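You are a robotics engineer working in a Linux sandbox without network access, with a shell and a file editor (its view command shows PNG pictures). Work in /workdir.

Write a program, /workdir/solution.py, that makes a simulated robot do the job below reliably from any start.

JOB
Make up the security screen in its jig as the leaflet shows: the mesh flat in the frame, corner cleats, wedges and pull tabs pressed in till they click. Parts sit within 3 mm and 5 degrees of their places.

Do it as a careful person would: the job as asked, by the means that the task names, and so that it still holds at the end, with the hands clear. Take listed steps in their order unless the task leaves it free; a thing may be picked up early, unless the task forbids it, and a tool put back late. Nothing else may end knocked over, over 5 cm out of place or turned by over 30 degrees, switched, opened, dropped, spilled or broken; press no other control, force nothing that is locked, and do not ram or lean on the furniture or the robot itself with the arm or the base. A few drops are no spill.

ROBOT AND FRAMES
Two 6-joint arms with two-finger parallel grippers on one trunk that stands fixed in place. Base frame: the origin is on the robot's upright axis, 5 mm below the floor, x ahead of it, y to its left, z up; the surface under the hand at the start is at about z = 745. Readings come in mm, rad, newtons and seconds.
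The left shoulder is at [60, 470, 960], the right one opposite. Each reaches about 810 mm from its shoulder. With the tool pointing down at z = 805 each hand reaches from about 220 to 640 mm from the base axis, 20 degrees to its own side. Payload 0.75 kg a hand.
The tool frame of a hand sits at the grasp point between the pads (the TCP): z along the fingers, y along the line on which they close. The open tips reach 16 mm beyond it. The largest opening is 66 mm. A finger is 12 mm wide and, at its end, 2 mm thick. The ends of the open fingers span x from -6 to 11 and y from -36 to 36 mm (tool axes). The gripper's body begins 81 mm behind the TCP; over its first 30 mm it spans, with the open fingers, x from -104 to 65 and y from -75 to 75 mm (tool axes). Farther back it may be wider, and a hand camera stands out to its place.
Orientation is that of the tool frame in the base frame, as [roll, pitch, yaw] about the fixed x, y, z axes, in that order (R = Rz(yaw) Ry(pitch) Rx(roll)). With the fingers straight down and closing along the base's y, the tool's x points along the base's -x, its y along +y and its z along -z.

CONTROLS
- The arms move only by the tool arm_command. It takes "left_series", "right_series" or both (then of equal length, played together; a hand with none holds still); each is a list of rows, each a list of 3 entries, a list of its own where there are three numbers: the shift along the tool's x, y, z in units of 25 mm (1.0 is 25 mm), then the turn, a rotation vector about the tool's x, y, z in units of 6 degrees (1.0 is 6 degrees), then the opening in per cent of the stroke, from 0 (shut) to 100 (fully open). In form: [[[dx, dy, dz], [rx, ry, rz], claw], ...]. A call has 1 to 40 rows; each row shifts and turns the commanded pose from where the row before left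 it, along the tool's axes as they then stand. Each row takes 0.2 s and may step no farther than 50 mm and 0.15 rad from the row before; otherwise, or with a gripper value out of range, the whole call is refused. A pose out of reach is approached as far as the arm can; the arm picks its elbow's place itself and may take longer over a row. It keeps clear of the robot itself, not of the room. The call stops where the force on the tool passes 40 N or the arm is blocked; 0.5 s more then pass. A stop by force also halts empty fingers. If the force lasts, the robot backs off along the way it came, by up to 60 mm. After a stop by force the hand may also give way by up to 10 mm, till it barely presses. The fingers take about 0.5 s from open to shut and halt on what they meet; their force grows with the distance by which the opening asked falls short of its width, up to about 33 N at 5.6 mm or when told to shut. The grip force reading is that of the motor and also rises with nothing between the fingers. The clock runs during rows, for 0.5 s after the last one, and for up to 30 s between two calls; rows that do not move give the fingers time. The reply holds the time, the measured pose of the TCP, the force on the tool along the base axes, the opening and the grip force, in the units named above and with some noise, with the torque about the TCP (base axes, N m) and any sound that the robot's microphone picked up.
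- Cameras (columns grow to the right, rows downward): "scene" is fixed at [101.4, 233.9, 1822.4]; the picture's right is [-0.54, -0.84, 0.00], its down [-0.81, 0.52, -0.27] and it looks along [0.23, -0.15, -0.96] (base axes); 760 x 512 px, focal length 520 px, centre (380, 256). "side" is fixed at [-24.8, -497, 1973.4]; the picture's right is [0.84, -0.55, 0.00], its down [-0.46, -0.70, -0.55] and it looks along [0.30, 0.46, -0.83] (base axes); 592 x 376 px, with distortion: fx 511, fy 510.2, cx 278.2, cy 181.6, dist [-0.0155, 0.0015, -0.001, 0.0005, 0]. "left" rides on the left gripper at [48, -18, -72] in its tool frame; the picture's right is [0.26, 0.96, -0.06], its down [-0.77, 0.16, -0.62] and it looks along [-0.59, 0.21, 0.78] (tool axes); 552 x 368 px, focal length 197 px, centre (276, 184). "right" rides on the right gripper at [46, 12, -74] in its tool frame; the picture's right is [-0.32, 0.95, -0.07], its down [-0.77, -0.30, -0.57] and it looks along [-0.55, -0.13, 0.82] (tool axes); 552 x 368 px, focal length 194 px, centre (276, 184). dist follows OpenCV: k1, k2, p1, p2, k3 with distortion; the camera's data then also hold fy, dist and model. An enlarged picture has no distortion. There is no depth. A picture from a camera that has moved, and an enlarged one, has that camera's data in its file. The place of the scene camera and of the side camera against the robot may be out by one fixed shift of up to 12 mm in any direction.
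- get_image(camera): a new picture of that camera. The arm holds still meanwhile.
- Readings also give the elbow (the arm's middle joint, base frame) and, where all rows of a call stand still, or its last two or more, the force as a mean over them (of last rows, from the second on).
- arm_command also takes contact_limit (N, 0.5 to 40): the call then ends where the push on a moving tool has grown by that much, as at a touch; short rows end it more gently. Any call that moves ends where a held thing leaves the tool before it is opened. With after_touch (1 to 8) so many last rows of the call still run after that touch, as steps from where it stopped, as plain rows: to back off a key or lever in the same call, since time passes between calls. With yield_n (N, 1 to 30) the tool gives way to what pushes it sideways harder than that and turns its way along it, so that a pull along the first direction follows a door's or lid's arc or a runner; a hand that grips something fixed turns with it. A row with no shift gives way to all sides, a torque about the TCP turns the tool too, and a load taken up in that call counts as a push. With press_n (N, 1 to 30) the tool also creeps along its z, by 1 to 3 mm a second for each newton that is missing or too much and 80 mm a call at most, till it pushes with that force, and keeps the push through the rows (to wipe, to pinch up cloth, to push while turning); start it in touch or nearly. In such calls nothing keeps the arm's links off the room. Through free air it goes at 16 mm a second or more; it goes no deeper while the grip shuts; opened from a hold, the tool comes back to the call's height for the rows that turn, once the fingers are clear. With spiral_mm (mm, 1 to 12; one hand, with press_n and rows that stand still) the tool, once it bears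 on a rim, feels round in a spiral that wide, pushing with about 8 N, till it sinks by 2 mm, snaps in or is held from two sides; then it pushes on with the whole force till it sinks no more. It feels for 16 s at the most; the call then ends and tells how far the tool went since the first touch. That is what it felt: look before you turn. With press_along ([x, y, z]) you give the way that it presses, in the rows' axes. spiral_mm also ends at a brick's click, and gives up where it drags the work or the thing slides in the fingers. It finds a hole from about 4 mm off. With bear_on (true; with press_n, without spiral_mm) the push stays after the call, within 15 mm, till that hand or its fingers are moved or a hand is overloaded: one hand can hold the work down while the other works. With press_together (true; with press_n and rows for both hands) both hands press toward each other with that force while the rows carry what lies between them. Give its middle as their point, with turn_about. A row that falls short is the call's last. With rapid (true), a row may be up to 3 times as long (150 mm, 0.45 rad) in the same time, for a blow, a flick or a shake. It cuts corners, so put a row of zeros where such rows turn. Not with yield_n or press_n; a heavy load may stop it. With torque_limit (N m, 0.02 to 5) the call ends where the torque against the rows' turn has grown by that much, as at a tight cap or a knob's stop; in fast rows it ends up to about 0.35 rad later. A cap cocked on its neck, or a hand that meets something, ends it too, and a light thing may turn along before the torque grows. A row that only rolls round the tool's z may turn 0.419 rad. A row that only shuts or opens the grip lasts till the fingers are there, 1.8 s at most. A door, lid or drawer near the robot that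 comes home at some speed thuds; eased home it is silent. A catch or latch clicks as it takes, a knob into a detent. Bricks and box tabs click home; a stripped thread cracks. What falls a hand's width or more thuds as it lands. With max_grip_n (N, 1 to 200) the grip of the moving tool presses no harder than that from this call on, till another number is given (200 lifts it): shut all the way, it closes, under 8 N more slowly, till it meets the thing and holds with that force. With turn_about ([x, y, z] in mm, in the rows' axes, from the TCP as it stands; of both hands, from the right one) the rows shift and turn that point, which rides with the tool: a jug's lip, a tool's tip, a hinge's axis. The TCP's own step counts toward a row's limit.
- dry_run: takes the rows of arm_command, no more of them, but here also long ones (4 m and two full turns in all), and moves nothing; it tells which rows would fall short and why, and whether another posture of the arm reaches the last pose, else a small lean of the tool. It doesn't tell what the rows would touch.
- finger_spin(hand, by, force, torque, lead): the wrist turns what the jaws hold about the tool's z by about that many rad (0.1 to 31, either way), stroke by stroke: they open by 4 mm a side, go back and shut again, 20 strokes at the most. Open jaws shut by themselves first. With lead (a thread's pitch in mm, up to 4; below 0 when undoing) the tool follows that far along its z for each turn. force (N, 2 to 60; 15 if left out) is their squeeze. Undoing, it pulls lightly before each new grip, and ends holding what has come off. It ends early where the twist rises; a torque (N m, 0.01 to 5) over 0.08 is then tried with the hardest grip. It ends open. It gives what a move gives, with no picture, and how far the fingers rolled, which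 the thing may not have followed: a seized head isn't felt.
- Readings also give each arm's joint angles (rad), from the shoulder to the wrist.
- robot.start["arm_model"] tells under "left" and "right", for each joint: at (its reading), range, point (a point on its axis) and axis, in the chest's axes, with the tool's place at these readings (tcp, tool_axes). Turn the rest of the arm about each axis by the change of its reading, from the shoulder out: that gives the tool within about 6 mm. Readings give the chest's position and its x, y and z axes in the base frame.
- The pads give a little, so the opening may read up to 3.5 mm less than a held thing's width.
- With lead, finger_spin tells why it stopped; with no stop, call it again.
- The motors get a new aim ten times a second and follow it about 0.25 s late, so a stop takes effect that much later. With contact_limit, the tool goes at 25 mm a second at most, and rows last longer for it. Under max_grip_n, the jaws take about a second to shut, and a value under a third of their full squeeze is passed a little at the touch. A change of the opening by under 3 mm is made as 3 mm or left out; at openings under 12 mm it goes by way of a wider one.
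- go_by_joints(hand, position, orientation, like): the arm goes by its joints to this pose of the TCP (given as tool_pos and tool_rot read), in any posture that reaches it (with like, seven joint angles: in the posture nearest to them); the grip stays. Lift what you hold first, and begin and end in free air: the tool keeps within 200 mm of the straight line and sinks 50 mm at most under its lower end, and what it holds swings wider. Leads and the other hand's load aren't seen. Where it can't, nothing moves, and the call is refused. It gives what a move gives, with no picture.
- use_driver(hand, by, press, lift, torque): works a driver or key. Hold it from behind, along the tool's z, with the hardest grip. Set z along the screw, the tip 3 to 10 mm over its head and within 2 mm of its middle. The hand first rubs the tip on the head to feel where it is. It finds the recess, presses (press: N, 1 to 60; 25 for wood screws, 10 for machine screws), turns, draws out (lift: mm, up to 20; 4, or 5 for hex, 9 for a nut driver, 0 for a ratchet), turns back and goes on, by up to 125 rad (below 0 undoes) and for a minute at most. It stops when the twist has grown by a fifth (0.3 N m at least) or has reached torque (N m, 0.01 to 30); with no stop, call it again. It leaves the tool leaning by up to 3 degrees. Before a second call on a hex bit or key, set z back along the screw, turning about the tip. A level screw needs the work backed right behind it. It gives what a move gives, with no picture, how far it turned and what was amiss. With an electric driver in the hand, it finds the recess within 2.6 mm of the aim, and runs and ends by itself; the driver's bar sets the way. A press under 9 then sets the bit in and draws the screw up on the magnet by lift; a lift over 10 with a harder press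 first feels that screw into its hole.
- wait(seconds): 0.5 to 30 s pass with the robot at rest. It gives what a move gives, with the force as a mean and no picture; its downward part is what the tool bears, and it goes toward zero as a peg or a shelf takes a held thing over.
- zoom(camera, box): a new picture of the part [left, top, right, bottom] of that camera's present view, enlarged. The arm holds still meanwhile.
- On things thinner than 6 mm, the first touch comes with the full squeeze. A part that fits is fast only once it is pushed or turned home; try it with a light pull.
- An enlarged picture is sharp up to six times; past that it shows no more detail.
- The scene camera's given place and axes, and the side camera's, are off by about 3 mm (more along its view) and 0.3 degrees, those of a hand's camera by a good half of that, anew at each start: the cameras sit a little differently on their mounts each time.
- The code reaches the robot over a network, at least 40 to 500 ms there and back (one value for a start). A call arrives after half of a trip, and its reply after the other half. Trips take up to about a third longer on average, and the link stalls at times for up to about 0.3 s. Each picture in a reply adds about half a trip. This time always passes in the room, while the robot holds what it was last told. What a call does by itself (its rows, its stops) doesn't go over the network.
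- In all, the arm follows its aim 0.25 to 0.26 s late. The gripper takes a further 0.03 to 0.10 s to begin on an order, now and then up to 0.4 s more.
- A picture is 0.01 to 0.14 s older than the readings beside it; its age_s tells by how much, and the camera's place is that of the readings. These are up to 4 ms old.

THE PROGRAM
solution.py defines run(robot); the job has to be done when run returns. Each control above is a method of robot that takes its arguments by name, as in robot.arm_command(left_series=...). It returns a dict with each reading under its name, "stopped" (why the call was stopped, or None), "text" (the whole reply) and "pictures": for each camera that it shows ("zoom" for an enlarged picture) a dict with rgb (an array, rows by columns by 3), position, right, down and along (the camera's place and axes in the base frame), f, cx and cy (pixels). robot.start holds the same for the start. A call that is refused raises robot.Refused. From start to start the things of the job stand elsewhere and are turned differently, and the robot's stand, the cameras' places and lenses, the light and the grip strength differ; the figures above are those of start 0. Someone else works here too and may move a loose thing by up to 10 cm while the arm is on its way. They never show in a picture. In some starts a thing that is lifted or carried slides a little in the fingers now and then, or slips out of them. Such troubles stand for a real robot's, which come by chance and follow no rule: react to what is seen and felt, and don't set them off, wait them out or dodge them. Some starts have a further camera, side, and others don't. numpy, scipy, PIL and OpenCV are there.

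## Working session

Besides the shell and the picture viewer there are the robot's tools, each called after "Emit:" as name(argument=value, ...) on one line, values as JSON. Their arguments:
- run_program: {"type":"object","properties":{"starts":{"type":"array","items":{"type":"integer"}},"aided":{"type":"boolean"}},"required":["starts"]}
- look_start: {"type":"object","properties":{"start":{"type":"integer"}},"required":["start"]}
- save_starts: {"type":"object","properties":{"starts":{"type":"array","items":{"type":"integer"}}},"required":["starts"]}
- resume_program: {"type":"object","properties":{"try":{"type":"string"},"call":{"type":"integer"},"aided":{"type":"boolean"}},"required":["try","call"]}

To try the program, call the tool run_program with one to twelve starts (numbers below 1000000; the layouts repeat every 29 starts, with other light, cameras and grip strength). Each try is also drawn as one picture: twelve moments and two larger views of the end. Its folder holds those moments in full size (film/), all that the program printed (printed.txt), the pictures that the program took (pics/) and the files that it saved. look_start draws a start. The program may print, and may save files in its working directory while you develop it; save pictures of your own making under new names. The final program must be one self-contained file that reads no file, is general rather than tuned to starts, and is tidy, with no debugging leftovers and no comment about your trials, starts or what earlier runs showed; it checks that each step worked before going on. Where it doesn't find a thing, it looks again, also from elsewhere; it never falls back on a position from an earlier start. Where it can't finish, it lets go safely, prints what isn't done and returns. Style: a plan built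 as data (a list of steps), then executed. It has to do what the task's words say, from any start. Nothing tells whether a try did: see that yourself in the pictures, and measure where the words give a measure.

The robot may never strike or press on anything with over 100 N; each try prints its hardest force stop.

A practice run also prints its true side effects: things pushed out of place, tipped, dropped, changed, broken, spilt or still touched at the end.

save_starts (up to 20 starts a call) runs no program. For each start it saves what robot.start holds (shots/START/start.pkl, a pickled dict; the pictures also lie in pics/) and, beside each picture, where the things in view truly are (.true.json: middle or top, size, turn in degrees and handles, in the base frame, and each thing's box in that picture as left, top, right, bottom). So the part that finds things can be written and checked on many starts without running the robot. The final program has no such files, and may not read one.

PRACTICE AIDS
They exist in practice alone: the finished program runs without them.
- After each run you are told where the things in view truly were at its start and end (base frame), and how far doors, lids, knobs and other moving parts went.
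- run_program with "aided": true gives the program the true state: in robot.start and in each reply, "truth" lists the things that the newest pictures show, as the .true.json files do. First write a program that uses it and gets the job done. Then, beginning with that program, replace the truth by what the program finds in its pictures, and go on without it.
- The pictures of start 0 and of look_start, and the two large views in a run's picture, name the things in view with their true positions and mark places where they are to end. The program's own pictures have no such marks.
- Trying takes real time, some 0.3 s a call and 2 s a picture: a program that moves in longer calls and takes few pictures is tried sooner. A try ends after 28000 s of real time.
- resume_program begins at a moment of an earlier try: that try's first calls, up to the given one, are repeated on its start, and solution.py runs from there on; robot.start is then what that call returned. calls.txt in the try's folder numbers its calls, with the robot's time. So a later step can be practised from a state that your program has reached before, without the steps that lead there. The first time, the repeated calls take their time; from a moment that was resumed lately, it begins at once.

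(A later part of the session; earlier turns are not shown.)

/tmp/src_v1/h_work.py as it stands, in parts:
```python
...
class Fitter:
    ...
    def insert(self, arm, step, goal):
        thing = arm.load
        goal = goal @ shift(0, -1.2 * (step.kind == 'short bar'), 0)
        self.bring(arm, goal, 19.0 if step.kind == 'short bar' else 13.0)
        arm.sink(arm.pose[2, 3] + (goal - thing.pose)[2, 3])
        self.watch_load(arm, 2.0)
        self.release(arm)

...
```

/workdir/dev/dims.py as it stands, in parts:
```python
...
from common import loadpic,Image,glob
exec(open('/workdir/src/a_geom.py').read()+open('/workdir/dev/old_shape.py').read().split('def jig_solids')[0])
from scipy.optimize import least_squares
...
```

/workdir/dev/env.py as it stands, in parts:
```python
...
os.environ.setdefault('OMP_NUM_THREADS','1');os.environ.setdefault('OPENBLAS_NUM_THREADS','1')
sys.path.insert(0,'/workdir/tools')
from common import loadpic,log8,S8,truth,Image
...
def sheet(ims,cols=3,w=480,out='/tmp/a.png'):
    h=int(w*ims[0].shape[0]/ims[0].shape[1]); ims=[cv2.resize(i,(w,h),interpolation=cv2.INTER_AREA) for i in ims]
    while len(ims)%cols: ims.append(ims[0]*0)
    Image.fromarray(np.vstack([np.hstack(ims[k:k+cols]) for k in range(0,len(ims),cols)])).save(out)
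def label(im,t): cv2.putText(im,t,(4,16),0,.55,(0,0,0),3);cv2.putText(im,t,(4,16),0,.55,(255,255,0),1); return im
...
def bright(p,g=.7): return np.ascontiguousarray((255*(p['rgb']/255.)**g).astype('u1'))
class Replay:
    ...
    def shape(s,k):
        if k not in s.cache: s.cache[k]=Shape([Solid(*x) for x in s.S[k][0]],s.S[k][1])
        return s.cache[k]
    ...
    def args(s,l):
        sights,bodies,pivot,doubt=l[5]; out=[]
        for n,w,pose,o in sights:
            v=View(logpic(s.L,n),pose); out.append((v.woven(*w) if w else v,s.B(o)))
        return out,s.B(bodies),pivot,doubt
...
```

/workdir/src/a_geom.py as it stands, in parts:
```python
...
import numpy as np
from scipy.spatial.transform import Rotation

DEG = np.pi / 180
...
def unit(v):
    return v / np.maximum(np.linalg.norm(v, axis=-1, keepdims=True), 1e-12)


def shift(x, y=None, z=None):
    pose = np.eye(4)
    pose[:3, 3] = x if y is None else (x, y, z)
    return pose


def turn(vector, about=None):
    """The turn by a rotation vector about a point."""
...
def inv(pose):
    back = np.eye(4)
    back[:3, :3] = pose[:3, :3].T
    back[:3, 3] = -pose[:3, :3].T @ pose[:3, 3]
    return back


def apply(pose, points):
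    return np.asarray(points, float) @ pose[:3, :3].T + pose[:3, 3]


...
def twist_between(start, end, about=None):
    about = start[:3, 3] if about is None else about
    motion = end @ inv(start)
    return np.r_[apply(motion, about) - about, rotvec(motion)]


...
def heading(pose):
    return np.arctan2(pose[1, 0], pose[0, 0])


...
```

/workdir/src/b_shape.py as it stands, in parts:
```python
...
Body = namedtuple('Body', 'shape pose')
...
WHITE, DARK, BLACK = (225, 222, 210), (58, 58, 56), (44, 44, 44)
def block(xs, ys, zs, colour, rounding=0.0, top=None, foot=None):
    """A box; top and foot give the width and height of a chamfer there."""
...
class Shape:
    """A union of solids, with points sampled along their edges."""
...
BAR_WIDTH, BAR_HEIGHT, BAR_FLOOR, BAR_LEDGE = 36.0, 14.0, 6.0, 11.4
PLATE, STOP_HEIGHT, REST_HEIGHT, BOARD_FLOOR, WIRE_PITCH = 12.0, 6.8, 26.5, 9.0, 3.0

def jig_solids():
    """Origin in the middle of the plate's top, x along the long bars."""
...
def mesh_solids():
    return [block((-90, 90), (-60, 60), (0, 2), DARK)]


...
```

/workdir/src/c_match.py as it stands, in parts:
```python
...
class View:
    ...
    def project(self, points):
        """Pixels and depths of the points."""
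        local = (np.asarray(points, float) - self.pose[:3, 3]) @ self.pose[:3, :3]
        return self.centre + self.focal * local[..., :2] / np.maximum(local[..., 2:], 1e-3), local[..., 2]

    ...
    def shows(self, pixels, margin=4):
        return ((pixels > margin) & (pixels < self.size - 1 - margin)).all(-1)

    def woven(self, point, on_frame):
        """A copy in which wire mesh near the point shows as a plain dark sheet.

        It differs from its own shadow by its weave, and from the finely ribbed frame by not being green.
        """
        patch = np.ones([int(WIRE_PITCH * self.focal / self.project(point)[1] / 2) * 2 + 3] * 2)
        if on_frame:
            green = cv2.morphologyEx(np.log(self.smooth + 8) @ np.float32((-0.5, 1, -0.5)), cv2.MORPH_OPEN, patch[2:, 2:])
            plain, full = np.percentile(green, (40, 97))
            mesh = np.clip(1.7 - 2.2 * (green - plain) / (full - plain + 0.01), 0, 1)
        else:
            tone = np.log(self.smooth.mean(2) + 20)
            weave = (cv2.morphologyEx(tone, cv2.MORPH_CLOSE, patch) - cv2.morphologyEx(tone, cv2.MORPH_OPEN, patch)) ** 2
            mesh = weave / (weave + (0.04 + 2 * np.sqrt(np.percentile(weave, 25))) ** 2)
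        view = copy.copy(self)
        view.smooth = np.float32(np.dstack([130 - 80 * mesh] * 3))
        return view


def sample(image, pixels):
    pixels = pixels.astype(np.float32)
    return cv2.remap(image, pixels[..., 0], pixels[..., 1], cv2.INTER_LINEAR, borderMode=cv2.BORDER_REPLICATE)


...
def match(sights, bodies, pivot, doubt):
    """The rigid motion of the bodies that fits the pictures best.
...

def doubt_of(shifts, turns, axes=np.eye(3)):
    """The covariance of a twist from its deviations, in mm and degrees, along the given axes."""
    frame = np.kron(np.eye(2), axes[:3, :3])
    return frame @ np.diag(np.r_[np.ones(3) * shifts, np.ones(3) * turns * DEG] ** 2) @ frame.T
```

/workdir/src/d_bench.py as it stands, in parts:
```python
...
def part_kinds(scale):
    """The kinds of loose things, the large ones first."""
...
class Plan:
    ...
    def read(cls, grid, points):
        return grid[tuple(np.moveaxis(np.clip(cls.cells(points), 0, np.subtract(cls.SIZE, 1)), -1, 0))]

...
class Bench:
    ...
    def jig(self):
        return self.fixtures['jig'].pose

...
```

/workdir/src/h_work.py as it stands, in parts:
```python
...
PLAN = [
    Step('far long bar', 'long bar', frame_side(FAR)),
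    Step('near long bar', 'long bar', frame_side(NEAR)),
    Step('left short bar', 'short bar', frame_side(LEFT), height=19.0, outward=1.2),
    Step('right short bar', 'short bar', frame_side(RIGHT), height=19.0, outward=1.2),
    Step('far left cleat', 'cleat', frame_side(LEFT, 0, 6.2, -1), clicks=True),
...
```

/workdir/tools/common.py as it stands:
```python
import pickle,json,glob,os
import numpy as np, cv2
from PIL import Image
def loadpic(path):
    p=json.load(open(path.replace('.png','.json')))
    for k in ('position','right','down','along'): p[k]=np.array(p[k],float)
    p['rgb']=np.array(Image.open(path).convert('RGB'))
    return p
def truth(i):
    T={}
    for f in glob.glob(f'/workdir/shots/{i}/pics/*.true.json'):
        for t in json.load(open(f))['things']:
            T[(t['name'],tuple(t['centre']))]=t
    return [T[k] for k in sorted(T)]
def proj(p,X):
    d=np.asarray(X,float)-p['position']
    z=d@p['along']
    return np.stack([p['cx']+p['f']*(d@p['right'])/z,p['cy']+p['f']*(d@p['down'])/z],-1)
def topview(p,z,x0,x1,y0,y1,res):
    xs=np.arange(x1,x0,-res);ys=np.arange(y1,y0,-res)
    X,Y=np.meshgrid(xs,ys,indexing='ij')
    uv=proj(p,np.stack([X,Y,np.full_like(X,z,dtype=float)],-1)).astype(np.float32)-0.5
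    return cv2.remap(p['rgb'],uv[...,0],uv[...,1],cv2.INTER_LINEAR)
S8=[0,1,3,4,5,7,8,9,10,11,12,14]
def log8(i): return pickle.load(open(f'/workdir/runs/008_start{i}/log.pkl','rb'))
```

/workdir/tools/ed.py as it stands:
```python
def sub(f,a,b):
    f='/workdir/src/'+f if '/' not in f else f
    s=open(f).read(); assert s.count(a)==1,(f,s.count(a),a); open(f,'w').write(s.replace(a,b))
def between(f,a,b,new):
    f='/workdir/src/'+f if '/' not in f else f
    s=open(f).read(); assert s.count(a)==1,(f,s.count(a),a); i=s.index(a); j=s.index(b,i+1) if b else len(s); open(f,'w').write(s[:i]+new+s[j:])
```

```bash
cd /workdir && cat > /tmp/m6.py <<'E'
exec(open('/workdir/dev/env.py').read())
ims=[]
for i,s,pose,pics,others,tr in pickle.load(open('/tmp/meshes.pkl','rb')):
    v=min(map(View,pics),key=lambda v:np.linalg.norm(v.project(pose[:3,3])[0]-v.size/2))
    print(i,len(pics),tr)
    ims.append(label(bright({'rgb':v.rgb}),str(i)))
sheet(ims[:6],3,640)
E
python3 /tmp/m6.py
```

```text
0 12 [{'name': 'long frame bar', 'centre': [383.0, 96.0, 764.0], 'size': [240.0, 36.0, 14.0], 'yaw': -85.0, 'tilt': 0, 'foot_top_z': [757.0, 771.0]}, {'name': 'short frame bar', 'centre': [446.0, 205.0, 764.0], 'size': [179.0, 36.0, 14.0], 'yaw': -175.0, 'tilt': 0, 'foot_top_z': [757.0, 771.0]}, {'name': 'long frame bar', 'centre': [527.0, 110.0, 764.0], 'size': [240.0, 36.0, 14.0], 'yaw': 95.0, 'tilt': 0, 'foot_top_z': [757.0, 771.0]}, {'name': 'short frame bar', 'centre': [465.0, 1.0, 764.0], 'size': [179.0, 36.0, 14.0], 'yaw': 5.0, 'tilt': 0, 'foot_top_z': [757.0, 771.0]}, {'name': 'steel mesh sheet', 'centre': [455.0, 102.0, 771.0], 'size': [180.0, 120.0, 2.0], 'yaw': -86.0, 'tilt': 1, 'foot_top_z': [768.0, 774.0]}, {'name': 'corner cleat', 'centre': [530.0, 13.0, 771.0], 'size': [48.0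, 48.0, 16.0], 'yaw': 5.0, 'tilt': 0, 'foot_top_z': [763.0, 779.0]}, {'name': 'long mesh wedge', 'centre': [398.0, -228.0, 761.0], 'size': [207.0, 16.0, 15.0], 'yaw': -85.0, 'tilt': 0, 'foot_top_z': [754.0, 769.0]}, {'name': 'corner cleat', 'centre': [381.0, 193.0, 771.0], 'size': [48.0, 48.0, 16.0], 'yaw': -175.0, 'tilt': 0, 'foot_top_z': [763.0, 779.0]}, {'name': 'short mesh wedge', 'centre': [314.0, -235.0, 761.0], 'size': [114.0, 16.0, 15.0], 'yaw': 95.0, 'tilt': 0, 'foot_top_z': [754.0, 769.0]}, {'name': 'pull tab', 'centre': [292.0, -8.0, 752.0], 'size': [32.0, 13.0, 29.0], 'yaw': -11.0, 'tilt': 90, 'foot_top_z': [745.0, 758.0]}, {'name': 'corner cleat', 'centre': [513.0, 205.0, 771.0], 'size': [48.0, 48.0, 16.0], 'yaw': 95.0, 'tilt': 0, 'foot_top_z': [763.0, 779.0]}, {'name': 'long mesh wedge', 'centre': [356.0, -231.0, 761.0], 'size': [207.0, 16.0, 15.0], 'yaw': -85.0, 'tilt': 0, 'foot_top_z': [754.0, 769.0]}, {'name': 'corner cleat', 'centre': [398.0, 1.0, 771.0], 'size': [48.0, 48.0, 16.0], 'yaw': -85.0, 'tilt': 0, 'foot_top_z': [763.0, 779.0]}, {'name': 'short mesh wedge', 'centre': [473.0, -66.0, 752.0], 'size': [114.0, 16.0, 15.0], 'yaw': 3.0, 'tilt': 0, 'foot_top_z': [745.0, 760.0]}, {'name': 'pull tab', 'centre': [294.0, -72.0, 752.0], 'size': [32.0, 13.0, 29.0], 'yaw': -77.0, 'tilt': 90, 'foot_top_z': [745.0, 758.0]}, {'name': 'pull handle box', 'centre': [375.0, -853.0, 758.0], 'size': [106.0, 43.0, 26.0], 'yaw': -87.0, 'tilt': 0, 'foot_top_z': [745.0, 771.0]}]
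4 12 [{'name': 'long frame bar', 'centre': [579.0, 15.0, 756.0], 'size': [235.0, 35.0, 14.0], 'yaw': 89.0, 'tilt': 0, 'foot_top_z': [749.0, 762.0]}, {'name': 'short frame bar', 'centre': [506.0, -84.0, 756.0], 'size': [176.0, 35.0, 14.0], 'yaw': -1.0, 'tilt': 0, 'foot_top_z': [749.0, 762.0]}, {'name': 'long frame bar', 'centre': [438.0, 17.0, 756.0], 'size': [235.0, 35.0, 14.0], 'yaw': -91.0, 'tilt': 0, 'foot_top_z': [749.0, 762.0]}, {'name': 'short frame bar', 'centre': [510.0, 116.0, 756.0], 'size': [176.0, 35.0, 14.0], 'yaw': 179.0, 'tilt': 0, 'foot_top_z': [749.0, 762.0]}, {'name': 'steel mesh sheet', 'centre': [506.0, 23.0, 763.0], 'size': [176.0, 117.0, 2.0], 'yaw': -89.0, 'tilt': 1, 'foot_top_z': [760.0, 766.0]}, {'name': 'corner cleat', 'centre': [442.0, -78.0, 763.0], 'size': [47.0, 47.0, 15.0], 'yaw': -91.0, 'tilt': 0, 'foot_top_z': [755.0, 770.0]}, {'name': 'long mesh wedge', 'centre': [448.0, -315.0, 753.0], 'size': [203.0, 16.0, 15.0], 'yaw': -98.0, 'tilt': 0, 'foot_top_z': [746.0, 761.0]}, {'name': 'corner cleat', 'centre': [575.0, 109.0, 763.0], 'size': [47.0, 47.0, 15.0], 'yaw': 89.0, 'tilt': 0, 'foot_top_z': [755.0, 770.0]}, {'name': 'short mesh wedge', 'centre': [464.0, -153.0, 744.0], 'size': [111.0, 16.0, 15.0], 'yaw': -174.0, 'tilt': 0, 'foot_top_z': [737.0, 752.0]}, {'name': 'pull tab', 'centre': [308.0, 203.0, 744.0], 'size': [31.0, 13.0, 28.0], 'yaw': -114.0, 'tilt': 90, 'foot_top_z': [737.0, 750.0]}, {'name': 'corner cleat', 'centre': [445.0, 111.0, 763.0], 'size': [47.0, 47.0, 15.0], 'yaw': 179.0, 'tilt': 0, 'foot_top_z': [755.0, 770.0]}, {'name': 'long mesh wedge', 'centre': [410.0, -295.0, 753.0], 'size': [203.0, 16.0, 15.0], 'yaw': -97.0, 'tilt': 0, 'foot_top_z': [746.0, 761.0]}, {'name': 'corner cleat', 'centre': [571.0, -80.0, 763.0], 'size':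 [47.0, 47.0, 15.0], 'yaw': -1.0, 'tilt': 0, 'foot_top_z': [755.0, 770.0]}, {'name': 'short mesh wedge', 'centre': [328.0, -285.0, 753.0], 'size': [111.0, 16.0, 15.0], 'yaw': 83.0, 'tilt': 0, 'foot_top_z': [746.0, 761.0]}, {'name': 'pull tab', 'centre': [339.0, 466.0, 744.0], 'size': [31.0, 13.0, 28.0], 'yaw': 124.0, 'tilt': 90, 'foot_top_z': [737.0, 750.0]}, {'name': 'pull handle box', 'centre': [327.0, -927.0, 751.0], 'size': [110.0, 44.0, 28.0], 'yaw': -93.0, 'tilt': 0, 'foot_top_z': [737.0, 765.0]}]
5 3 [{'name': 'long frame bar', 'centre': [587.0, -145.0, 757.0], 'size': [235.0, 35.0, 14.0], 'yaw': 84.0, 'tilt': 0, 'foot_top_z': [750.0, 764.0]}, {'name': 'short frame bar', 'centre': [528.0, -37.0, 757.0], 'size': [176.0, 35.0, 14.0], 'yaw': 174.0, 'tilt': 0, 'foot_top_z': [750.0, 764.0]}, {'name': 'long frame bar', 'centre': [447.0, -130.0, 757.0], 'size': [235.0, 35.0, 14.0], 'yaw': -96.0, 'tilt': 0, 'foot_top_z': [750.0, 764.0]}, {'name': 'short frame bar', 'centre': [506.0, -237.0, 757.0], 'size': [176.0, 35.0, 14.0], 'yaw': -6.0, 'tilt': 0, 'foot_top_z': [750.0, 764.0]}, {'name': 'steel mesh sheet', 'centre': [517.0, -141.0, 764.0], 'size': [176.0, 117.0, 2.0], 'yaw': 83.0, 'tilt': 1, 'foot_top_z': [762.0, 766.0]}, {'name': 'corner cleat', 'centre': [442.0, -225.0, 765.0], 'size': [47.0, 47.0, 15.0], 'yaw': -97.0, 'tilt': 0, 'foot_top_z': [757.0, 772.0]}, {'name': 'long mesh wedge', 'centre': [407.0, -451.0, 755.0], 'size': [203.0, 16.0, 15.0], 'yaw': -103.0, 'tilt': 0, 'foot_top_z': [748.0, 762.0]}, {'name': 'corner cleat', 'centre': [463.0, -36.0, 765.0], 'size': [47.0, 47.0, 15.0], 'yaw': 174.0, 'tilt': 0, 'foot_top_z': [757.0, 772.0]}, {'name': 'short mesh wedge', 'centre': [408.0, -305.0, 746.0], 'size': [112.0, 16.0, 15.0], 'yaw': 176.0, 'tilt': 0, 'foot_top_z':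 [739.0, 753.0]}, {'name': 'pull tab', 'centre': [379.0, 413.0, 745.0], 'size': [31.0, 13.0, 28.0], 'yaw': 39.0, 'tilt': 90, 'foot_top_z': [739.0, 752.0]}, {'name': 'corner cleat', 'centre': [592.0, -50.0, 765.0], 'size': [47.0, 47.0, 15.0], 'yaw': 84.0, 'tilt': 0, 'foot_top_z': [757.0, 772.0]}, {'name': 'long mesh wedge', 'centre': [367.0, -442.0, 755.0], 'size': [203.0, 16.0, 15.0], 'yaw': -103.0, 'tilt': 0, 'foot_top_z': [748.0, 762.0]}, {'name': 'corner cleat', 'centre': [571.0, -238.0, 765.0], 'size': [47.0, 47.0, 15.0], 'yaw': -6.0, 'tilt': 0, 'foot_top_z': [757.0, 772.0]}, {'name': 'short mesh wedge', 'centre': [298.0, -298.0, 746.0], 'size': [112.0, 16.0, 15.0], 'yaw': -127.0, 'tilt': 0, 'foot_top_z': [739.0, 753.0]}, {'name': 'pull tab', 'centre': [380.0, 121.0, 745.0], 'size': [31.0, 13.0, 28.0], 'yaw': 64.0, 'tilt': 90, 'foot_top_z': [739.0, 752.0]}, {'name': 'wedge board', 'centre': [347.0, -438.0, 747.0], 'size': [138.0, 153.0, 16.0], 'yaw': -103.0, 'tilt': 0, 'foot_top_z': [739.0, 754.0]}]
9 12 [{'name': 'long frame bar', 'centre': [576.0, 110.0, 756.0], 'size': [259.0, 39.0, 15.0], 'yaw': 95.0, 'tilt': 0, 'foot_top_z': [749.0, 764.0]}, {'name': 'short frame bar', 'centre': [488.0, 213.0, 756.0], 'size': [194.0, 39.0, 15.0], 'yaw': -175.0, 'tilt': 0, 'foot_top_z': [749.0, 764.0]}, {'name': 'long frame bar', 'centre': [421.0, 95.0, 756.0], 'size': [259.0, 39.0, 15.0], 'yaw': -85.0, 'tilt': 0, 'foot_top_z': [749.0, 764.0]}, {'name': 'short frame bar', 'centre': [509.0, -8.0, 756.0], 'size': [194.0, 39.0, 15.0], 'yaw': 5.0, 'tilt': 0, 'foot_top_z': [749.0, 764.0]}, {'name': 'steel mesh sheet', 'centre': [494.0, 98.0, 765.0], 'size': [194.0, 129.0, 2.0], 'yaw': -86.0, 'tilt': 0, 'foot_top_z': [764.0, 766.0]}, {'name': 'corner cleat', 'centre': [417.0, 200.0, 764.0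], 'size': [52.0, 52.0, 17.0], 'yaw': -174.0, 'tilt': 0, 'foot_top_z': [756.0, 773.0]}, {'name': 'long mesh wedge', 'centre': [450.0, -239.0, 754.0], 'size': [224.0, 17.0, 16.0], 'yaw': -85.0, 'tilt': 0, 'foot_top_z': [746.0, 762.0]}, {'name': 'corner cleat', 'centre': [579.0, 5.0, 764.0], 'size': [52.0, 52.0, 17.0], 'yaw': 5.0, 'tilt': 0, 'foot_top_z': [756.0, 773.0]}, {'name': 'short mesh wedge', 'centre': [360.0, -247.0, 754.0], 'size': [123.0, 17.0, 16.0], 'yaw': 95.0, 'tilt': 0, 'foot_top_z': [746.0, 762.0]}, {'name': 'pull tab', 'centre': [353.0, 87.0, 743.0], 'size': [35.0, 15.0, 31.0], 'yaw': -150.0, 'tilt': 90, 'foot_top_z': [736.0, 750.0]}, {'name': 'corner cleat', 'centre': [436.0, -8.0, 764.0], 'size': [52.0, 52.0, 17.0], 'yaw': -85.0, 'tilt': 0, 'foot_top_z': [756.0, 773.0]}, {'name': 'long mesh wedge', 'centre': [657.0, -118.0, 744.0], 'size': [224.0, 17.0, 16.0], 'yaw': 85.0, 'tilt': 0, 'foot_top_z': [736.0, 752.0]}, {'name': 'corner cleat', 'centre': [560.0, 213.0, 764.0], 'size': [52.0, 52.0, 17.0], 'yaw': 95.0, 'tilt': 0, 'foot_top_z': [756.0, 773.0]}, {'name': 'short mesh wedge', 'centre': [315.0, -251.0, 754.0], 'size': [123.0, 17.0, 16.0], 'yaw': 95.0, 'tilt': 0, 'foot_top_z': [746.0, 762.0]}, {'name': 'pull tab', 'centre': [312.0, 190.0, 743.0], 'size': [35.0, 15.0, 31.0], 'yaw': -111.0, 'tilt': 90, 'foot_top_z': [736.0, 750.0]}, {'name': 'pull handle box', 'centre': [419.0, -854.0, 750.0], 'size': [103.0, 42.0, 28.0], 'yaw': -87.0, 'tilt': 0, 'foot_top_z': [736.0, 764.0]}]
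11 12 [{'name': 'long frame bar', 'centre': [443.0, 14.0, 755.0], 'size': [246.0, 37.0, 14.0], 'yaw': -89.0, 'tilt': 0, 'foot_top_z': [748.0, 762.0]}, {'name': 'short frame bar', 'centre': [515.0, 121.0, 755.0], 'size': [184.0, 37.0, 14.0], 'yaw': -179.0, 'tilt': 0, 'foot_top_z': [748.0, 762.0]}, {'name': 'long frame bar', 'centre': [591.0, 18.0, 755.0], 'size': [246.0, 37.0, 14.0], 'yaw': 91.0, 'tilt': 0, 'foot_top_z': [748.0, 762.0]}, {'name': 'short frame bar', 'centre': [519.0, -89.0, 755.0], 'size': [184.0, 37.0, 14.0], 'yaw': 1.0, 'tilt': 0, 'foot_top_z': [748.0, 762.0]}, {'name': 'steel mesh sheet', 'centre': [517.0, 17.0, 761.0], 'size': [184.0, 123.0, 2.0], 'yaw': 91.0, 'tilt': 0, 'foot_top_z': [760.0, 762.0]}, {'name': 'corner cleat', 'centre': [587.0, -81.0, 762.0], 'size': [49.0, 49.0, 16.0], 'yaw': 1.0, 'tilt': 0, 'foot_top_z': [754.0, 770.0]}, {'name': 'long mesh wedge', 'centre': [464.0, -252.0, 752.0], 'size': [213.0, 16.0, 15.0], 'yaw': -87.0, 'tilt': 0, 'foot_top_z': [745.0, 760.0]}, {'name': 'corner cleat', 'centre': [583.0, 117.0, 762.0], 'size': [49.0, 49.0, 16.0], 'yaw': 91.0, 'tilt': 0, 'foot_top_z': [754.0, 770.0]}, {'name': 'short mesh wedge', 'centre': [379.0, -264.0, 752.0], 'size': [117.0, 16.0, 15.0], 'yaw': -88.0, 'tilt': 0, 'foot_top_z': [745.0, 760.0]}, {'name': 'pull tab', 'centre': [325.0, 107.0, 742.0], 'size': [33.0, 14.0, 29.0], 'yaw': 46.0, 'tilt': 90, 'foot_top_z': [735.0, 749.0]}, {'name': 'corner cleat', 'centre': [447.0, 114.0, 762.0], 'size': [49.0, 49.0, 16.0], 'yaw': -179.0, 'tilt': 0, 'foot_top_z': [754.0, 770.0]}, {'name': 'long mesh wedge', 'centre': [421.0, -258.0, 752.0], 'size': [213.0, 16.0, 15.0], 'yaw': -87.0, 'tilt': 0, 'foot_top_z': [745.0, 760.0]}, {'name': 'corner cleat', 'centre': [452.0, -84.0, 762.0], 'size': [49.0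, 49.0, 16.0], 'yaw': -89.0, 'tilt': 0, 'foot_top_z': [754.0, 770.0]}, {'name': 'short mesh wedge', 'centre': [284.0, -188.0, 743.0], 'size': [117.0, 16.0, 15.0], 'yaw': -89.0, 'tilt': 0, 'foot_top_z': [735.0, 751.0]}, {'name': 'pull tab', 'centre': [317.0, 388.0, 742.0], 'size': [33.0, 14.0, 29.0], 'yaw': -54.0, 'tilt': 90, 'foot_top_z': [735.0, 749.0]}, {'name': 'pull handle box', 'centre': [372.0, -933.0, 750.0], 'size': [108.0, 44.0, 29.0], 'yaw': -91.0, 'tilt': 0, 'foot_top_z': [735.0, 764.0]}]
12 12 [{'name': 'long frame bar', 'centre': [417.0, -2.0, 755.0], 'size': [250.0, 38.0, 15.0], 'yaw': -85.0, 'tilt': 0, 'foot_top_z': [748.0, 762.0]}, {'name': 'short frame bar', 'centre': [482.0, 111.0, 755.0], 'size': [187.0, 38.0, 15.0], 'yaw': -174.0, 'tilt': 0, 'foot_top_z': [748.0, 762.0]}, {'name': 'long frame bar', 'centre': [567.0, 12.0, 755.0], 'size': [250.0, 38.0, 15.0], 'yaw': 95.0, 'tilt': 0, 'foot_top_z': [748.0, 762.0]}, {'name': 'short frame bar', 'centre': [502.0, -102.0, 755.0], 'size': [187.0, 38.0, 15.0], 'yaw': 5.0, 'tilt': 0, 'foot_top_z': [748.0, 762.0]}, {'name': 'steel mesh sheet', 'centre': [492.0, -44.0, 768.0], 'size': [188.0, 125.0, 2.0], 'yaw': 83.0, 'tilt': 3, 'foot_top_z': [761.0, 775.0]}, {'name': 'corner cleat', 'centre': [414.0, 98.0, 763.0], 'size': [50.0, 50.0, 16.0], 'yaw': -174.0, 'tilt': 0, 'foot_top_z': [754.0, 771.0]}, {'name': 'long mesh wedge', 'centre': [452.0, -293.0, 752.0], 'size': [216.0, 17.0, 16.0], 'yaw': -66.0, 'tilt': 0, 'foot_top_z': [744.0, 760.0]}, {'name': 'corner cleat', 'centre': [551.0, 112.0, 763.0], 'size': [50.0, 50.0, 16.0], 'yaw': 96.0, 'tilt': 0, 'foot_top_z': [754.0, 771.0]}, {'name': 'short mesh wedge', 'centre': [343.0, -263.0, 752.0], 'size': [119.0, 17.0, 16.0], 'yaw': 113.0, 'tilt': 0, 'foot_top_z': [744.0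, 760.0]}, {'name': 'pull tab', 'centre': [312.0, 125.0, 742.0], 'size': [33.0, 14.0, 30.0], 'yaw': -35.0, 'tilt': 90, 'foot_top_z': [735.0, 749.0]}, {'name': 'corner cleat', 'centre': [570.0, -89.0, 762.0], 'size': [50.0, 50.0, 16.0], 'yaw': 5.0, 'tilt': 0, 'foot_top_z': [754.0, 771.0]}, {'name': 'long mesh wedge', 'centre': [611.0, -143.0, 742.0], 'size': [216.0, 17.0, 16.0], 'yaw': 14.0, 'tilt': 49, 'foot_top_z': [730.0, 753.0]}, {'name': 'corner cleat', 'centre': [432.0, -102.0, 762.0], 'size': [50.0, 50.0, 16.0], 'yaw': -85.0, 'tilt': 0, 'foot_top_z': [754.0, 771.0]}, {'name': 'short mesh wedge', 'centre': [331.0, -346.0, 752.0], 'size': [119.0, 17.0, 16.0], 'yaw': -66.0, 'tilt': 0, 'foot_top_z': [744.0, 760.0]}, {'name': 'pull tab', 'centre': [328.0, -162.0, 742.0], 'size': [33.0, 14.0, 30.0], 'yaw': 115.0, 'tilt': 90, 'foot_top_z': [735.0, 749.0]}]
14 12 [{'name': 'long frame bar', 'centre': [380.0, -80.0, 754.0], 'size': [252.0, 38.0, 15.0], 'yaw': -97.0, 'tilt': 0, 'foot_top_z': [747.0, 762.0]}, {'name': 'short frame bar', 'centre': [468.0, 18.0, 754.0], 'size': [189.0, 38.0, 15.0], 'yaw': 173.0, 'tilt': 0, 'foot_top_z': [747.0, 762.0]}, {'name': 'long frame bar', 'centre': [530.0, -99.0, 754.0], 'size': [252.0, 38.0, 15.0], 'yaw': 83.0, 'tilt': 0, 'foot_top_z': [747.0, 762.0]}, {'name': 'short frame bar', 'centre': [442.0, -196.0, 754.0], 'size': [189.0, 38.0, 15.0], 'yaw': -7.0, 'tilt': 0, 'foot_top_z': [747.0, 762.0]}, {'name': 'steel mesh sheet', 'centre': [455.0, -95.0, 761.0], 'size': [189.0, 126.0, 2.0], 'yaw': 83.0, 'tilt': 1, 'foot_top_z': [759.0, 764.0]}, {'name': 'corner cleat', 'centre': [398.0, 20.0, 762.0], 'size': [50.0, 50.0, 16.0], 'yaw': 173.0, 'tilt': 0, 'foot_top_z': [754.0, 770.0]}, {'name': 'long mesh wedge', 'centre': [463.0, -263.0, 742.0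], 'size': [218.0, 17.0, 16.0], 'yaw': -7.0, 'tilt': 0, 'foot_top_z': [734.0, 750.0]}, {'name': 'corner cleat', 'centre': [536.0, 3.0, 762.0], 'size': [50.0, 50.0, 16.0], 'yaw': 83.0, 'tilt': 0, 'foot_top_z': [754.0, 770.0]}, {'name': 'short mesh wedge', 'centre': [279.0, -394.0, 752.0], 'size': [120.0, 17.0, 16.0], 'yaw': 76.0, 'tilt': 0, 'foot_top_z': [744.0, 759.0]}, {'name': 'pull tab', 'centre': [291.0, -34.0, 741.0], 'size': [34.0, 14.0, 30.0], 'yaw': -109.0, 'tilt': 90, 'foot_top_z': [734.0, 748.0]}, {'name': 'corner cleat', 'centre': [512.0, -198.0, 762.0], 'size': [50.0, 50.0, 16.0], 'yaw': -7.0, 'tilt': 0, 'foot_top_z': [754.0, 770.0]}, {'name': 'long mesh wedge', 'centre': [320.0, -416.0, 752.0], 'size': [218.0, 17.0, 16.0], 'yaw': -104.0, 'tilt': 0, 'foot_top_z': [744.0, 759.0]}, {'name': 'corner cleat', 'centre': [374.0, -182.0, 762.0], 'size': [50.0, 50.0, 16.0], 'yaw': -97.0, 'tilt': 0, 'foot_top_z': [754.0, 770.0]}, {'name': 'short mesh wedge', 'centre': [298.0, -210.0, 742.0], 'size': [120.0, 17.0, 16.0], 'yaw': 85.0, 'tilt': 0, 'foot_top_z': [734.0, 750.0]}, {'name': 'pull tab', 'centre': [311.0, 116.0, 741.0], 'size': [34.0, 14.0, 30.0], 'yaw': 3.0, 'tilt': 90, 'foot_top_z': [734.0, 748.0]}, {'name': 'wedge board', 'centre': [301.0, -400.0, 743.0], 'size': [147.0, 164.0, 17.0], 'yaw': -104.0, 'tilt': 0, 'foot_top_z': [734.0, 751.0]}]
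```

View /tmp/a.png

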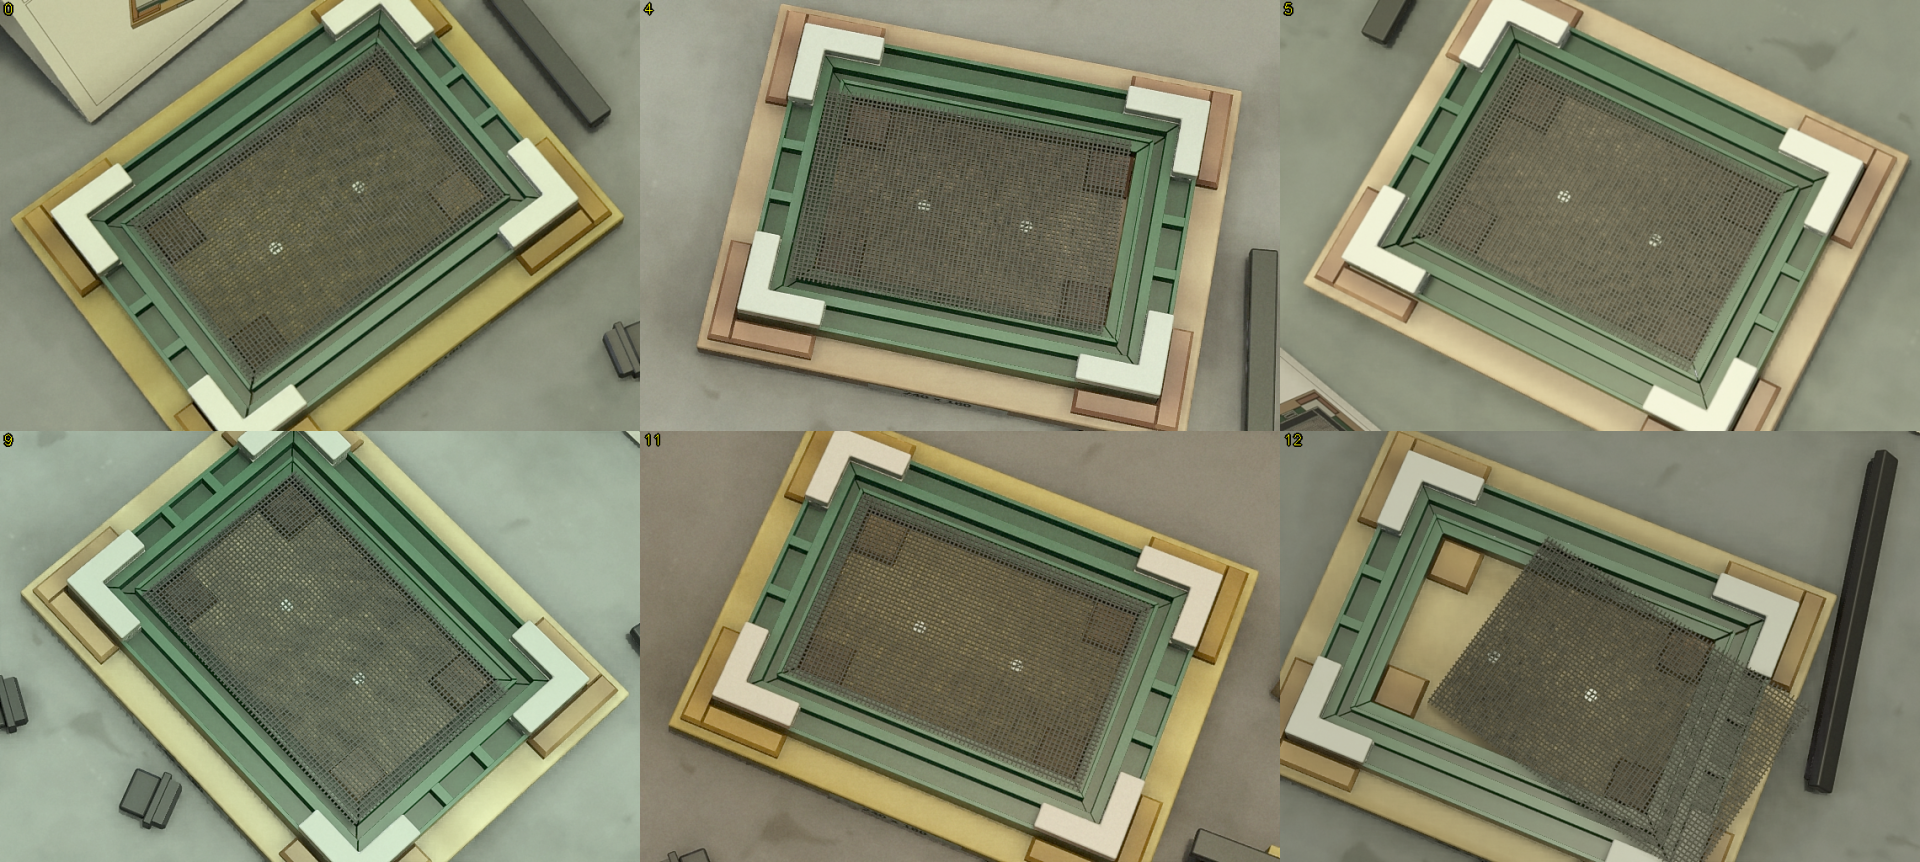

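```bash
cd /workdir && cat > /tmp/m7.py <<'E'
exec(open('/workdir/dev/env.py').read())
import scipy.ndimage as ndi
def weave_pose(view,pose,shape,dbg=None):
    step,size=0.4,2560
    marks,pitch=np.arange(-160,160,step),shape.high[0]/34.5
    grid=np.dstack([*np.meshgrid(marks,marks,indexing='ij'),np.full((len(marks),)*2,shape.high[2]/2)])
    def tones(): return np.log(sample(view.rgb,view.project(apply(pose,grid))[0])+20)
    T=tones(); T=T-cv2.GaussianBlur(T,(0,0),4)
    power=(np.abs(np.fft.rfft2(T,(size,size),(0,1)))**2).sum(2)
    angles=np.arange(-45,45,.02)*DEG
    radii=size*step/pitch*np.linspace(.985,1.015,15)[:,None]
    ring=sum(ndi.map_coordinates(power,[(radii*np.cos(a)*np.sign(np.sin(a)))%size,np.abs(radii*np.sin(a))],order=1).max(0) for a in(angles+1e-9,angles+np.pi/2))
    pose=pose@turn(angles[ndi.gaussian_filter1d(ring,8).argmax()]*Z)
    T=tones(); T=T-cv2.GaussianBlur(T,(0,0),4); out=[]
    for axis in (0,1):
        t=np.moveaxis(T,axis,0)*np.exp(2j*np.pi*marks/pitch)[:,None]
        w=(np.abs(ndi.gaussian_filter1d(t,SIG/step,axis=1))**2).sum(2)
        w=w/(w+HALF**2)
        prof=w.sum(1)*step/2/shape.high[1-axis]
        h=shape.high[axis]; u=np.arange(-round(h/step),round(h/step)+1)*step
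        sc=np.convolve(prof,np.ones(len(u)),'same')/len(u); k=sc.argmax()
        ph=np.angle((prof*np.exp(-2j*np.pi*(marks-marks[k]-h)/pitch)).sum())/2/np.pi*pitch
        out.append((marks[k],sc[k],ph))
        if dbg is not None: dbg.append((prof,marks,marks[k],h,w))
    return pose@shift(out[0][0],out[1][0],0),out
SIG,HALF=12,.01
rows=[]
for i,s,pose,pics,others,tr in pickle.load(open('/tmp/meshes.pkl','rb')):
    v=min(map(View,pics),key=lambda v:np.linalg.norm(v.project(pose[:3,3])[0]-v.size/2)); D=[]; t0=time.time()
    p,o=weave_pose(v,pose,Shape(mesh_solids(),s),D); m=inv(pose)@p
    bars=[t for t in tr if 'bar' in t['name']]; c=np.mean([t['centre'] for t in bars],0); M=[t for t in tr if 'sheet' in t['name']][0]
    print(i,m[:2,3],round(heading(m)/DEG,2),np.array(o).ravel(),'truth',(M['centre']-c)@pose[:3,:3],round(time.time()-t0,1))
    ims=[]
    for prof,marks,c,h,w in D:
        for e in (-1,1):
            im=np.full((110,300,3),255,'u1'); cv2.line(im,(150,0),(150,110),(180,180,180)); a=np.interp(c+e*(h+np.arange(-15,15,.1)),marks,prof)
            cv2.polylines(im,[np.c_[np.arange(300),np.clip(109-a*80,0,109)].astype('i4')],False,(0,0,255)); ims.append(np.pad(im,((0,2),(0,2),(0,0))))
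    rows.append(label(np.ascontiguousarray(np.hstack(ims)),str(i)))
Image.fromarray(np.vstack(rows)).save('/tmp/a.png')
E
python3 /tmp/m7.py
```

```text
0 [-1.6   0.03] -0.94 [-1.6   1.88 -0.12  0.    1.5  -1.11] truth [-0.97  0.34  7.  ] 1.0
4 [5.54 2.53] 1.38 [ 5.6   1.78  0.61  2.4   1.56 -0.38] truth [6.98 2.32 7.  ] 0.9
5 [-3.6   0.44] -0.64 [-3.6   1.7   0.33  0.4   1.5  -1.06] truth [-3.73 -0.38  7.  ] 0.9
9 [-3.51  4.47] -1.1 [-3.6   1.8  -0.03  4.4   1.51  1.27] truth [-4.03  4.93  9.  ] 0.8
11 [ 1.2 -0.4] -0.2 [ 1.2   1.8   0.13 -0.4   1.51  1.31] truth [ 1.   -0.03  6.  ] 0.8
12 [-47.44   1.84] -11.92 [-46.8    1.72   0.57  -8.     1.48  -1.28] truth [-48.54   4.51  13.  ] 1.0
14 [-6.4  -0.79] -0.12 [-6.4   1.77  0.05 -0.8   1.51 -1.09] truth [-5.71 -0.71  7.  ] 0.8
```

View /tmp/a.png

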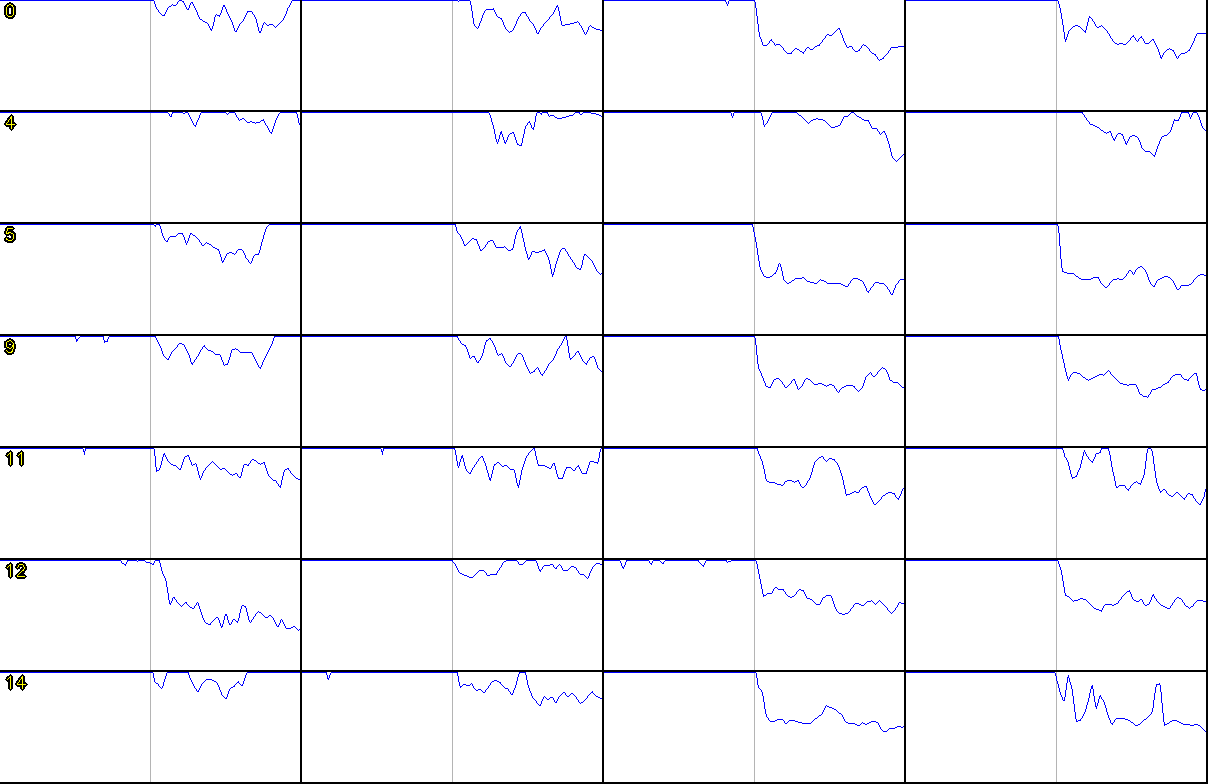

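```bash
cd /workdir && cat > /tmp/e1.py <<'E'
import sys; sys.path.insert(0,'/workdir/tools')
from ed import *
between('c_match.py','    def woven(self, point, on_frame):','def sample(','''    def woven(self, point):
        """A copy in which wire mesh near the point shows as a plain dark sheet, and its shadow doesn't."""
        patch = np.ones([int(0.575 * WIRE_PITCH * self.focal / max(self.project(point)[1], 40)) * 2 + 3] * 2)
        tone = np.log(self.smooth.mean(2) + 20)
        weave = (cv2.morphologyEx(tone, cv2.MORPH_CLOSE, patch) - cv2.morphologyEx(tone, cv2.MORPH_OPEN, patch)) ** 2
        mesh = weave / (weave + (0.04 + 2 * np.sqrt(np.percentile(weave, 25))) ** 2)
        view = copy.copy(self)
        view.smooth = np.float32(np.dstack([130 - 80 * mesh] * 3))
        return view


''')
sub('c_match.py','def doubt_of(','''def match_weave(view, body):
    """The pose of a level wire mesh near the body's, and the share of it in which the period of its wires shows."""
    (shape, pose), step, size = body, 0.4, 2560
    marks, pitch = np.arange(-170, 170, step), WIRE_PITCH * shape.high[0] / MESH_LONG
    grid = np.dstack(np.meshgrid(marks, marks, shape.middle[2], indexing='ij'))
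    wave = np.exp(2j * np.pi * marks / pitch)

    def grain():
        tones = np.log(sample(view.rgb, view.project(apply(pose, grid))[0]) + 20)
        return tones - cv2.GaussianBlur(tones, (0, 0), 4)

    power = np.float32(np.fft.fftshift((np.abs(np.fft.fft2(grain(), (size, size), (0, 1))) ** 2).sum(2)))
    yaws = np.linspace(-45, 135, 9000, endpoint=False) * DEG
    rings = size * step / pitch * np.linspace(0.97, 1.02, 25)[:, None, None] * np.c_[np.sin(yaws), np.cos(yaws)]
    ring = sample(power, size / 2 + rings).max(0).reshape(2, -1).sum(0)
    pose = pose @ turn(yaws[gaussian_filter1d(ring, 8).argmax()] * Z)

    ripples = [(np.abs(gaussian_filter1d(np.moveaxis(grain(), axis, 0) * wave[:, None], 20, 1)) ** 2).sum(2) for axis in (0, 1)]
    ripples = [ripple / (ripple + 0.025 ** 2) for ripple in ripples]
    cover = cv2.blur((ripples[0] + ripples[1].T) / 2, [2 * round(half / step) + 1 for half in shape.high[1::-1]])
    middle = marks[list(np.unravel_index(cover.argmax(), cover.shape))]
    wires = np.angle([-ripple.sum(1) @ wave for ripple in ripples])
    middle += wrap(wires - 2 * np.pi * middle / pitch) * pitch / (2 * np.pi)  # Two wires cross at the middle.
    return pose @ shift(*middle, 0), cover.max()


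def doubt_of(''')
sub('a_geom.py','from scipy.spatial','from scipy.ndimage import gaussian_filter1d\nfrom scipy.spatial')
sub('b_shape.py','PLATE, STOP_HEIGHT, REST_HEIGHT, BOARD_FLOOR, WIRE_PITCH = 12.0, 6.8, 26.5, 9.0, 3.0','PLATE, STOP_HEIGHT, REST_HEIGHT, BOARD_FLOOR = 12.0, 6.8, 26.5, 9.0\nMESH_LONG, MESH_SHORT, WIRE_PITCH = 90.0, 60.0, 60 / 23')
sub('b_shape.py','block((-90, 90), (-60, 60), (0, 2), DARK)','block((-MESH_LONG, MESH_LONG), (-MESH_SHORT, MESH_SHORT), (0, 2), DARK)')
sub('/workdir/dev/env.py','v.woven(*w)','v.woven(w[0])')
E
python3 /tmp/e1.py; cat > /tmp/m8.py <<'E'
exec(open('/workdir/dev/env.py').read())
_w=wrap; W=[]
def wrap(a): r=_w(a); W.append(r/2/np.pi*2.6); return r
for i,s,pose,pics,others,tr in pickle.load(open('/tmp/meshes.pkl','rb')):
    bars=[t for t in tr if 'bar' in t['name']]; c=np.mean([t['centre'] for t in bars],0); M=[t for t in tr if 'sheet' in t['name']][0]
    K=part_kinds(s); jig=pose@shift(0,0,-1-BAR_LEDGE*s)
    frame=[Body(K[st.kind].shape,jig@shift((s-1)*st.place[:3,3])@st.place) for st in PLAN[:8]]
    print(i,'truth',(M['centre']-c)@pose[:3,:3])
    for v in sorted(map(View,pics),key=lambda v:np.linalg.norm(v.project(pose[:3,3])[0]-v.size/2))[:3]:
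        t0=time.time(); p,q=match_weave(v,Body(K['mesh'].shape,pose)); snap=W[-1]
        f=match([(v,[Body(K['mesh'].shape,p),Body(Shape(jig_solids(),s),jig)])],frame,pose[:3,3],doubt_of((1.5,1.5,.01),(.01,.01,.5)))
        m=inv(f.motion@pose)@p
        print('   ',m[:2,3],round(heading(m)/DEG,2),'q %.2f'%q,'snap',snap,'frame',twist_between(np.eye(4),inv(pose)@f.motion@pose)[[0,1,5]]*(1,1,57.3),'%.2f'%f.share,round(time.time()-t0,1),'view',(unit(pose[:3,3]-v.pose[:3,3])@pose[:3,:3])[:2])
E
python3 /tmp/m8.py
```

```text
0 truth [-0.97  0.34  7.  ]
    [-1.22 -0.15] -0.91 q 0.79 snap [ 0.11 -0.38] frame [-0.28 -0.2  -0.05] 0.70 1.5 view [-0.14 -0.3 ]
    [-1.23 -0.16] -0.9 q 0.79 snap [ 0.11 -0.38] frame [-0.26 -0.2  -0.06] 0.69 1.2 view [-0.14 -0.3 ]
    [-1.22 -0.14] -0.89 q 0.79 snap [ 0.13 -0.37] frame [-0.26 -0.2  -0.07] 0.70 1.4 view [-0.14 -0.3 ]
4 truth [6.98 2.32 7.  ]
    [7.85 1.57] 1.51 q 0.82 snap [-0.05  0.65] frame [-0.34  0.07 -0.15] 0.75 1.5 view [ 0.01 -0.35]
    [ 7.92 -0.97] 1.51 q 0.82 snap [-0.04 -0.73] frame [-0.34  0.06 -0.15] 0.75 1.2 view [ 0.01 -0.35]
    [7.85 1.57] 1.51 q 0.82 snap [-0.07  0.28] frame [-0.35  0.1  -0.15] 0.76 1.4 view [ 0.01 -0.35]
5 truth [-3.73 -0.38  7.  ]
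    [-3.9   0.13] -0.39 q 0.77 snap [-0.32 -0.09] frame [-0.02  0.21 -0.25] 0.61 1.5 view [-0.24  0.16]
    [-3.98  0.16] -0.36 q 0.77 snap [-0.31 -0.09] frame [ 0.07  0.18 -0.28] 0.62 1.3 view [-0.24  0.16]
    [-3.59  0.21] -0.44 q 0.78 snap [-0.34 -0.04] frame [-0.33  0.18 -0.22] 0.63 1.5 view [-0.24  0.16]
9 truth [-4.03  4.93  9.  ]
    [-3.66  4.35] -1.07 q 0.83 snap [0.06 0.07] frame [ 0.21  0.19 -0.03] 0.76 1.6 view [ 0.18 -0.3 ]
    [-3.67  4.34] -1.08 q 0.83 snap [0.08 0.02] frame [ 0.24  0.15 -0.02] 0.76 1.3 view [ 0.18 -0.3 ]
    [-3.6   4.33] -1.06 q 0.83 snap [0.05 0.06] frame [ 0.13  0.2  -0.04] 0.76 1.2 view [ 0.18 -0.3 ]
11 truth [ 1.   -0.03  6.  ]
    [ 0.81 -0.37] -0.04 q 0.80 snap [-0.13 -0.07] frame [ 0.26 -0.1   0.  ] 0.73 1.4 view [ 0.05 -0.33]
    [ 0.8  -0.36] -0.04 q 0.80 snap [-0.14 -0.07] frame [ 0.25 -0.1   0.  ] 0.73 1.2 view [ 0.05 -0.33]
    [ 0.78 -0.39] -0.04 q 0.80 snap [-0.12 -0.11] frame [ 0.3  -0.13  0.  ] 0.73 1.4 view [ 0.05 -0.33]
12 truth [-48.54   4.51  13.  ]
    [-48.09   2.25] -11.95 q 0.75 snap [ 0.25 -0.05] frame [ 0.11 -0.33  0.03] 0.65 1.4 view [ 0.06 -0.22]
    [-48.09   2.25] -11.95 q 0.75 snap [ 0.25 -0.05] frame [ 0.11 -0.33  0.03] 0.65 1.2 view [ 0.06 -0.22]
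    [-48.09   2.25] -11.95 q 0.75 snap [ 0.25 -0.06] frame [ 0.11 -0.33  0.03] 0.65 1.4 view [ 0.06 -0.22]
14 truth [-5.71 -0.71  7.  ]
    [-6.04 -1.16] 0.07 q 0.79 snap [-0.04 -0.46] frame [-0.4  -0.13 -0.05] 0.63 1.2 view [-0.13 -0.23]
    [-6.04 -1.16] 0.07 q 0.79 snap [-0.04 -0.46] frame [-0.4  -0.13 -0.05] 0.63 1.4 view [-0.13 -0.23]
    [-6.03 -1.17] 0.06 q 0.78 snap [-0.02 -0.44] frame [-0.4  -0.1  -0.04] 0.64 1.2 view [-0.13 -0.23]
```

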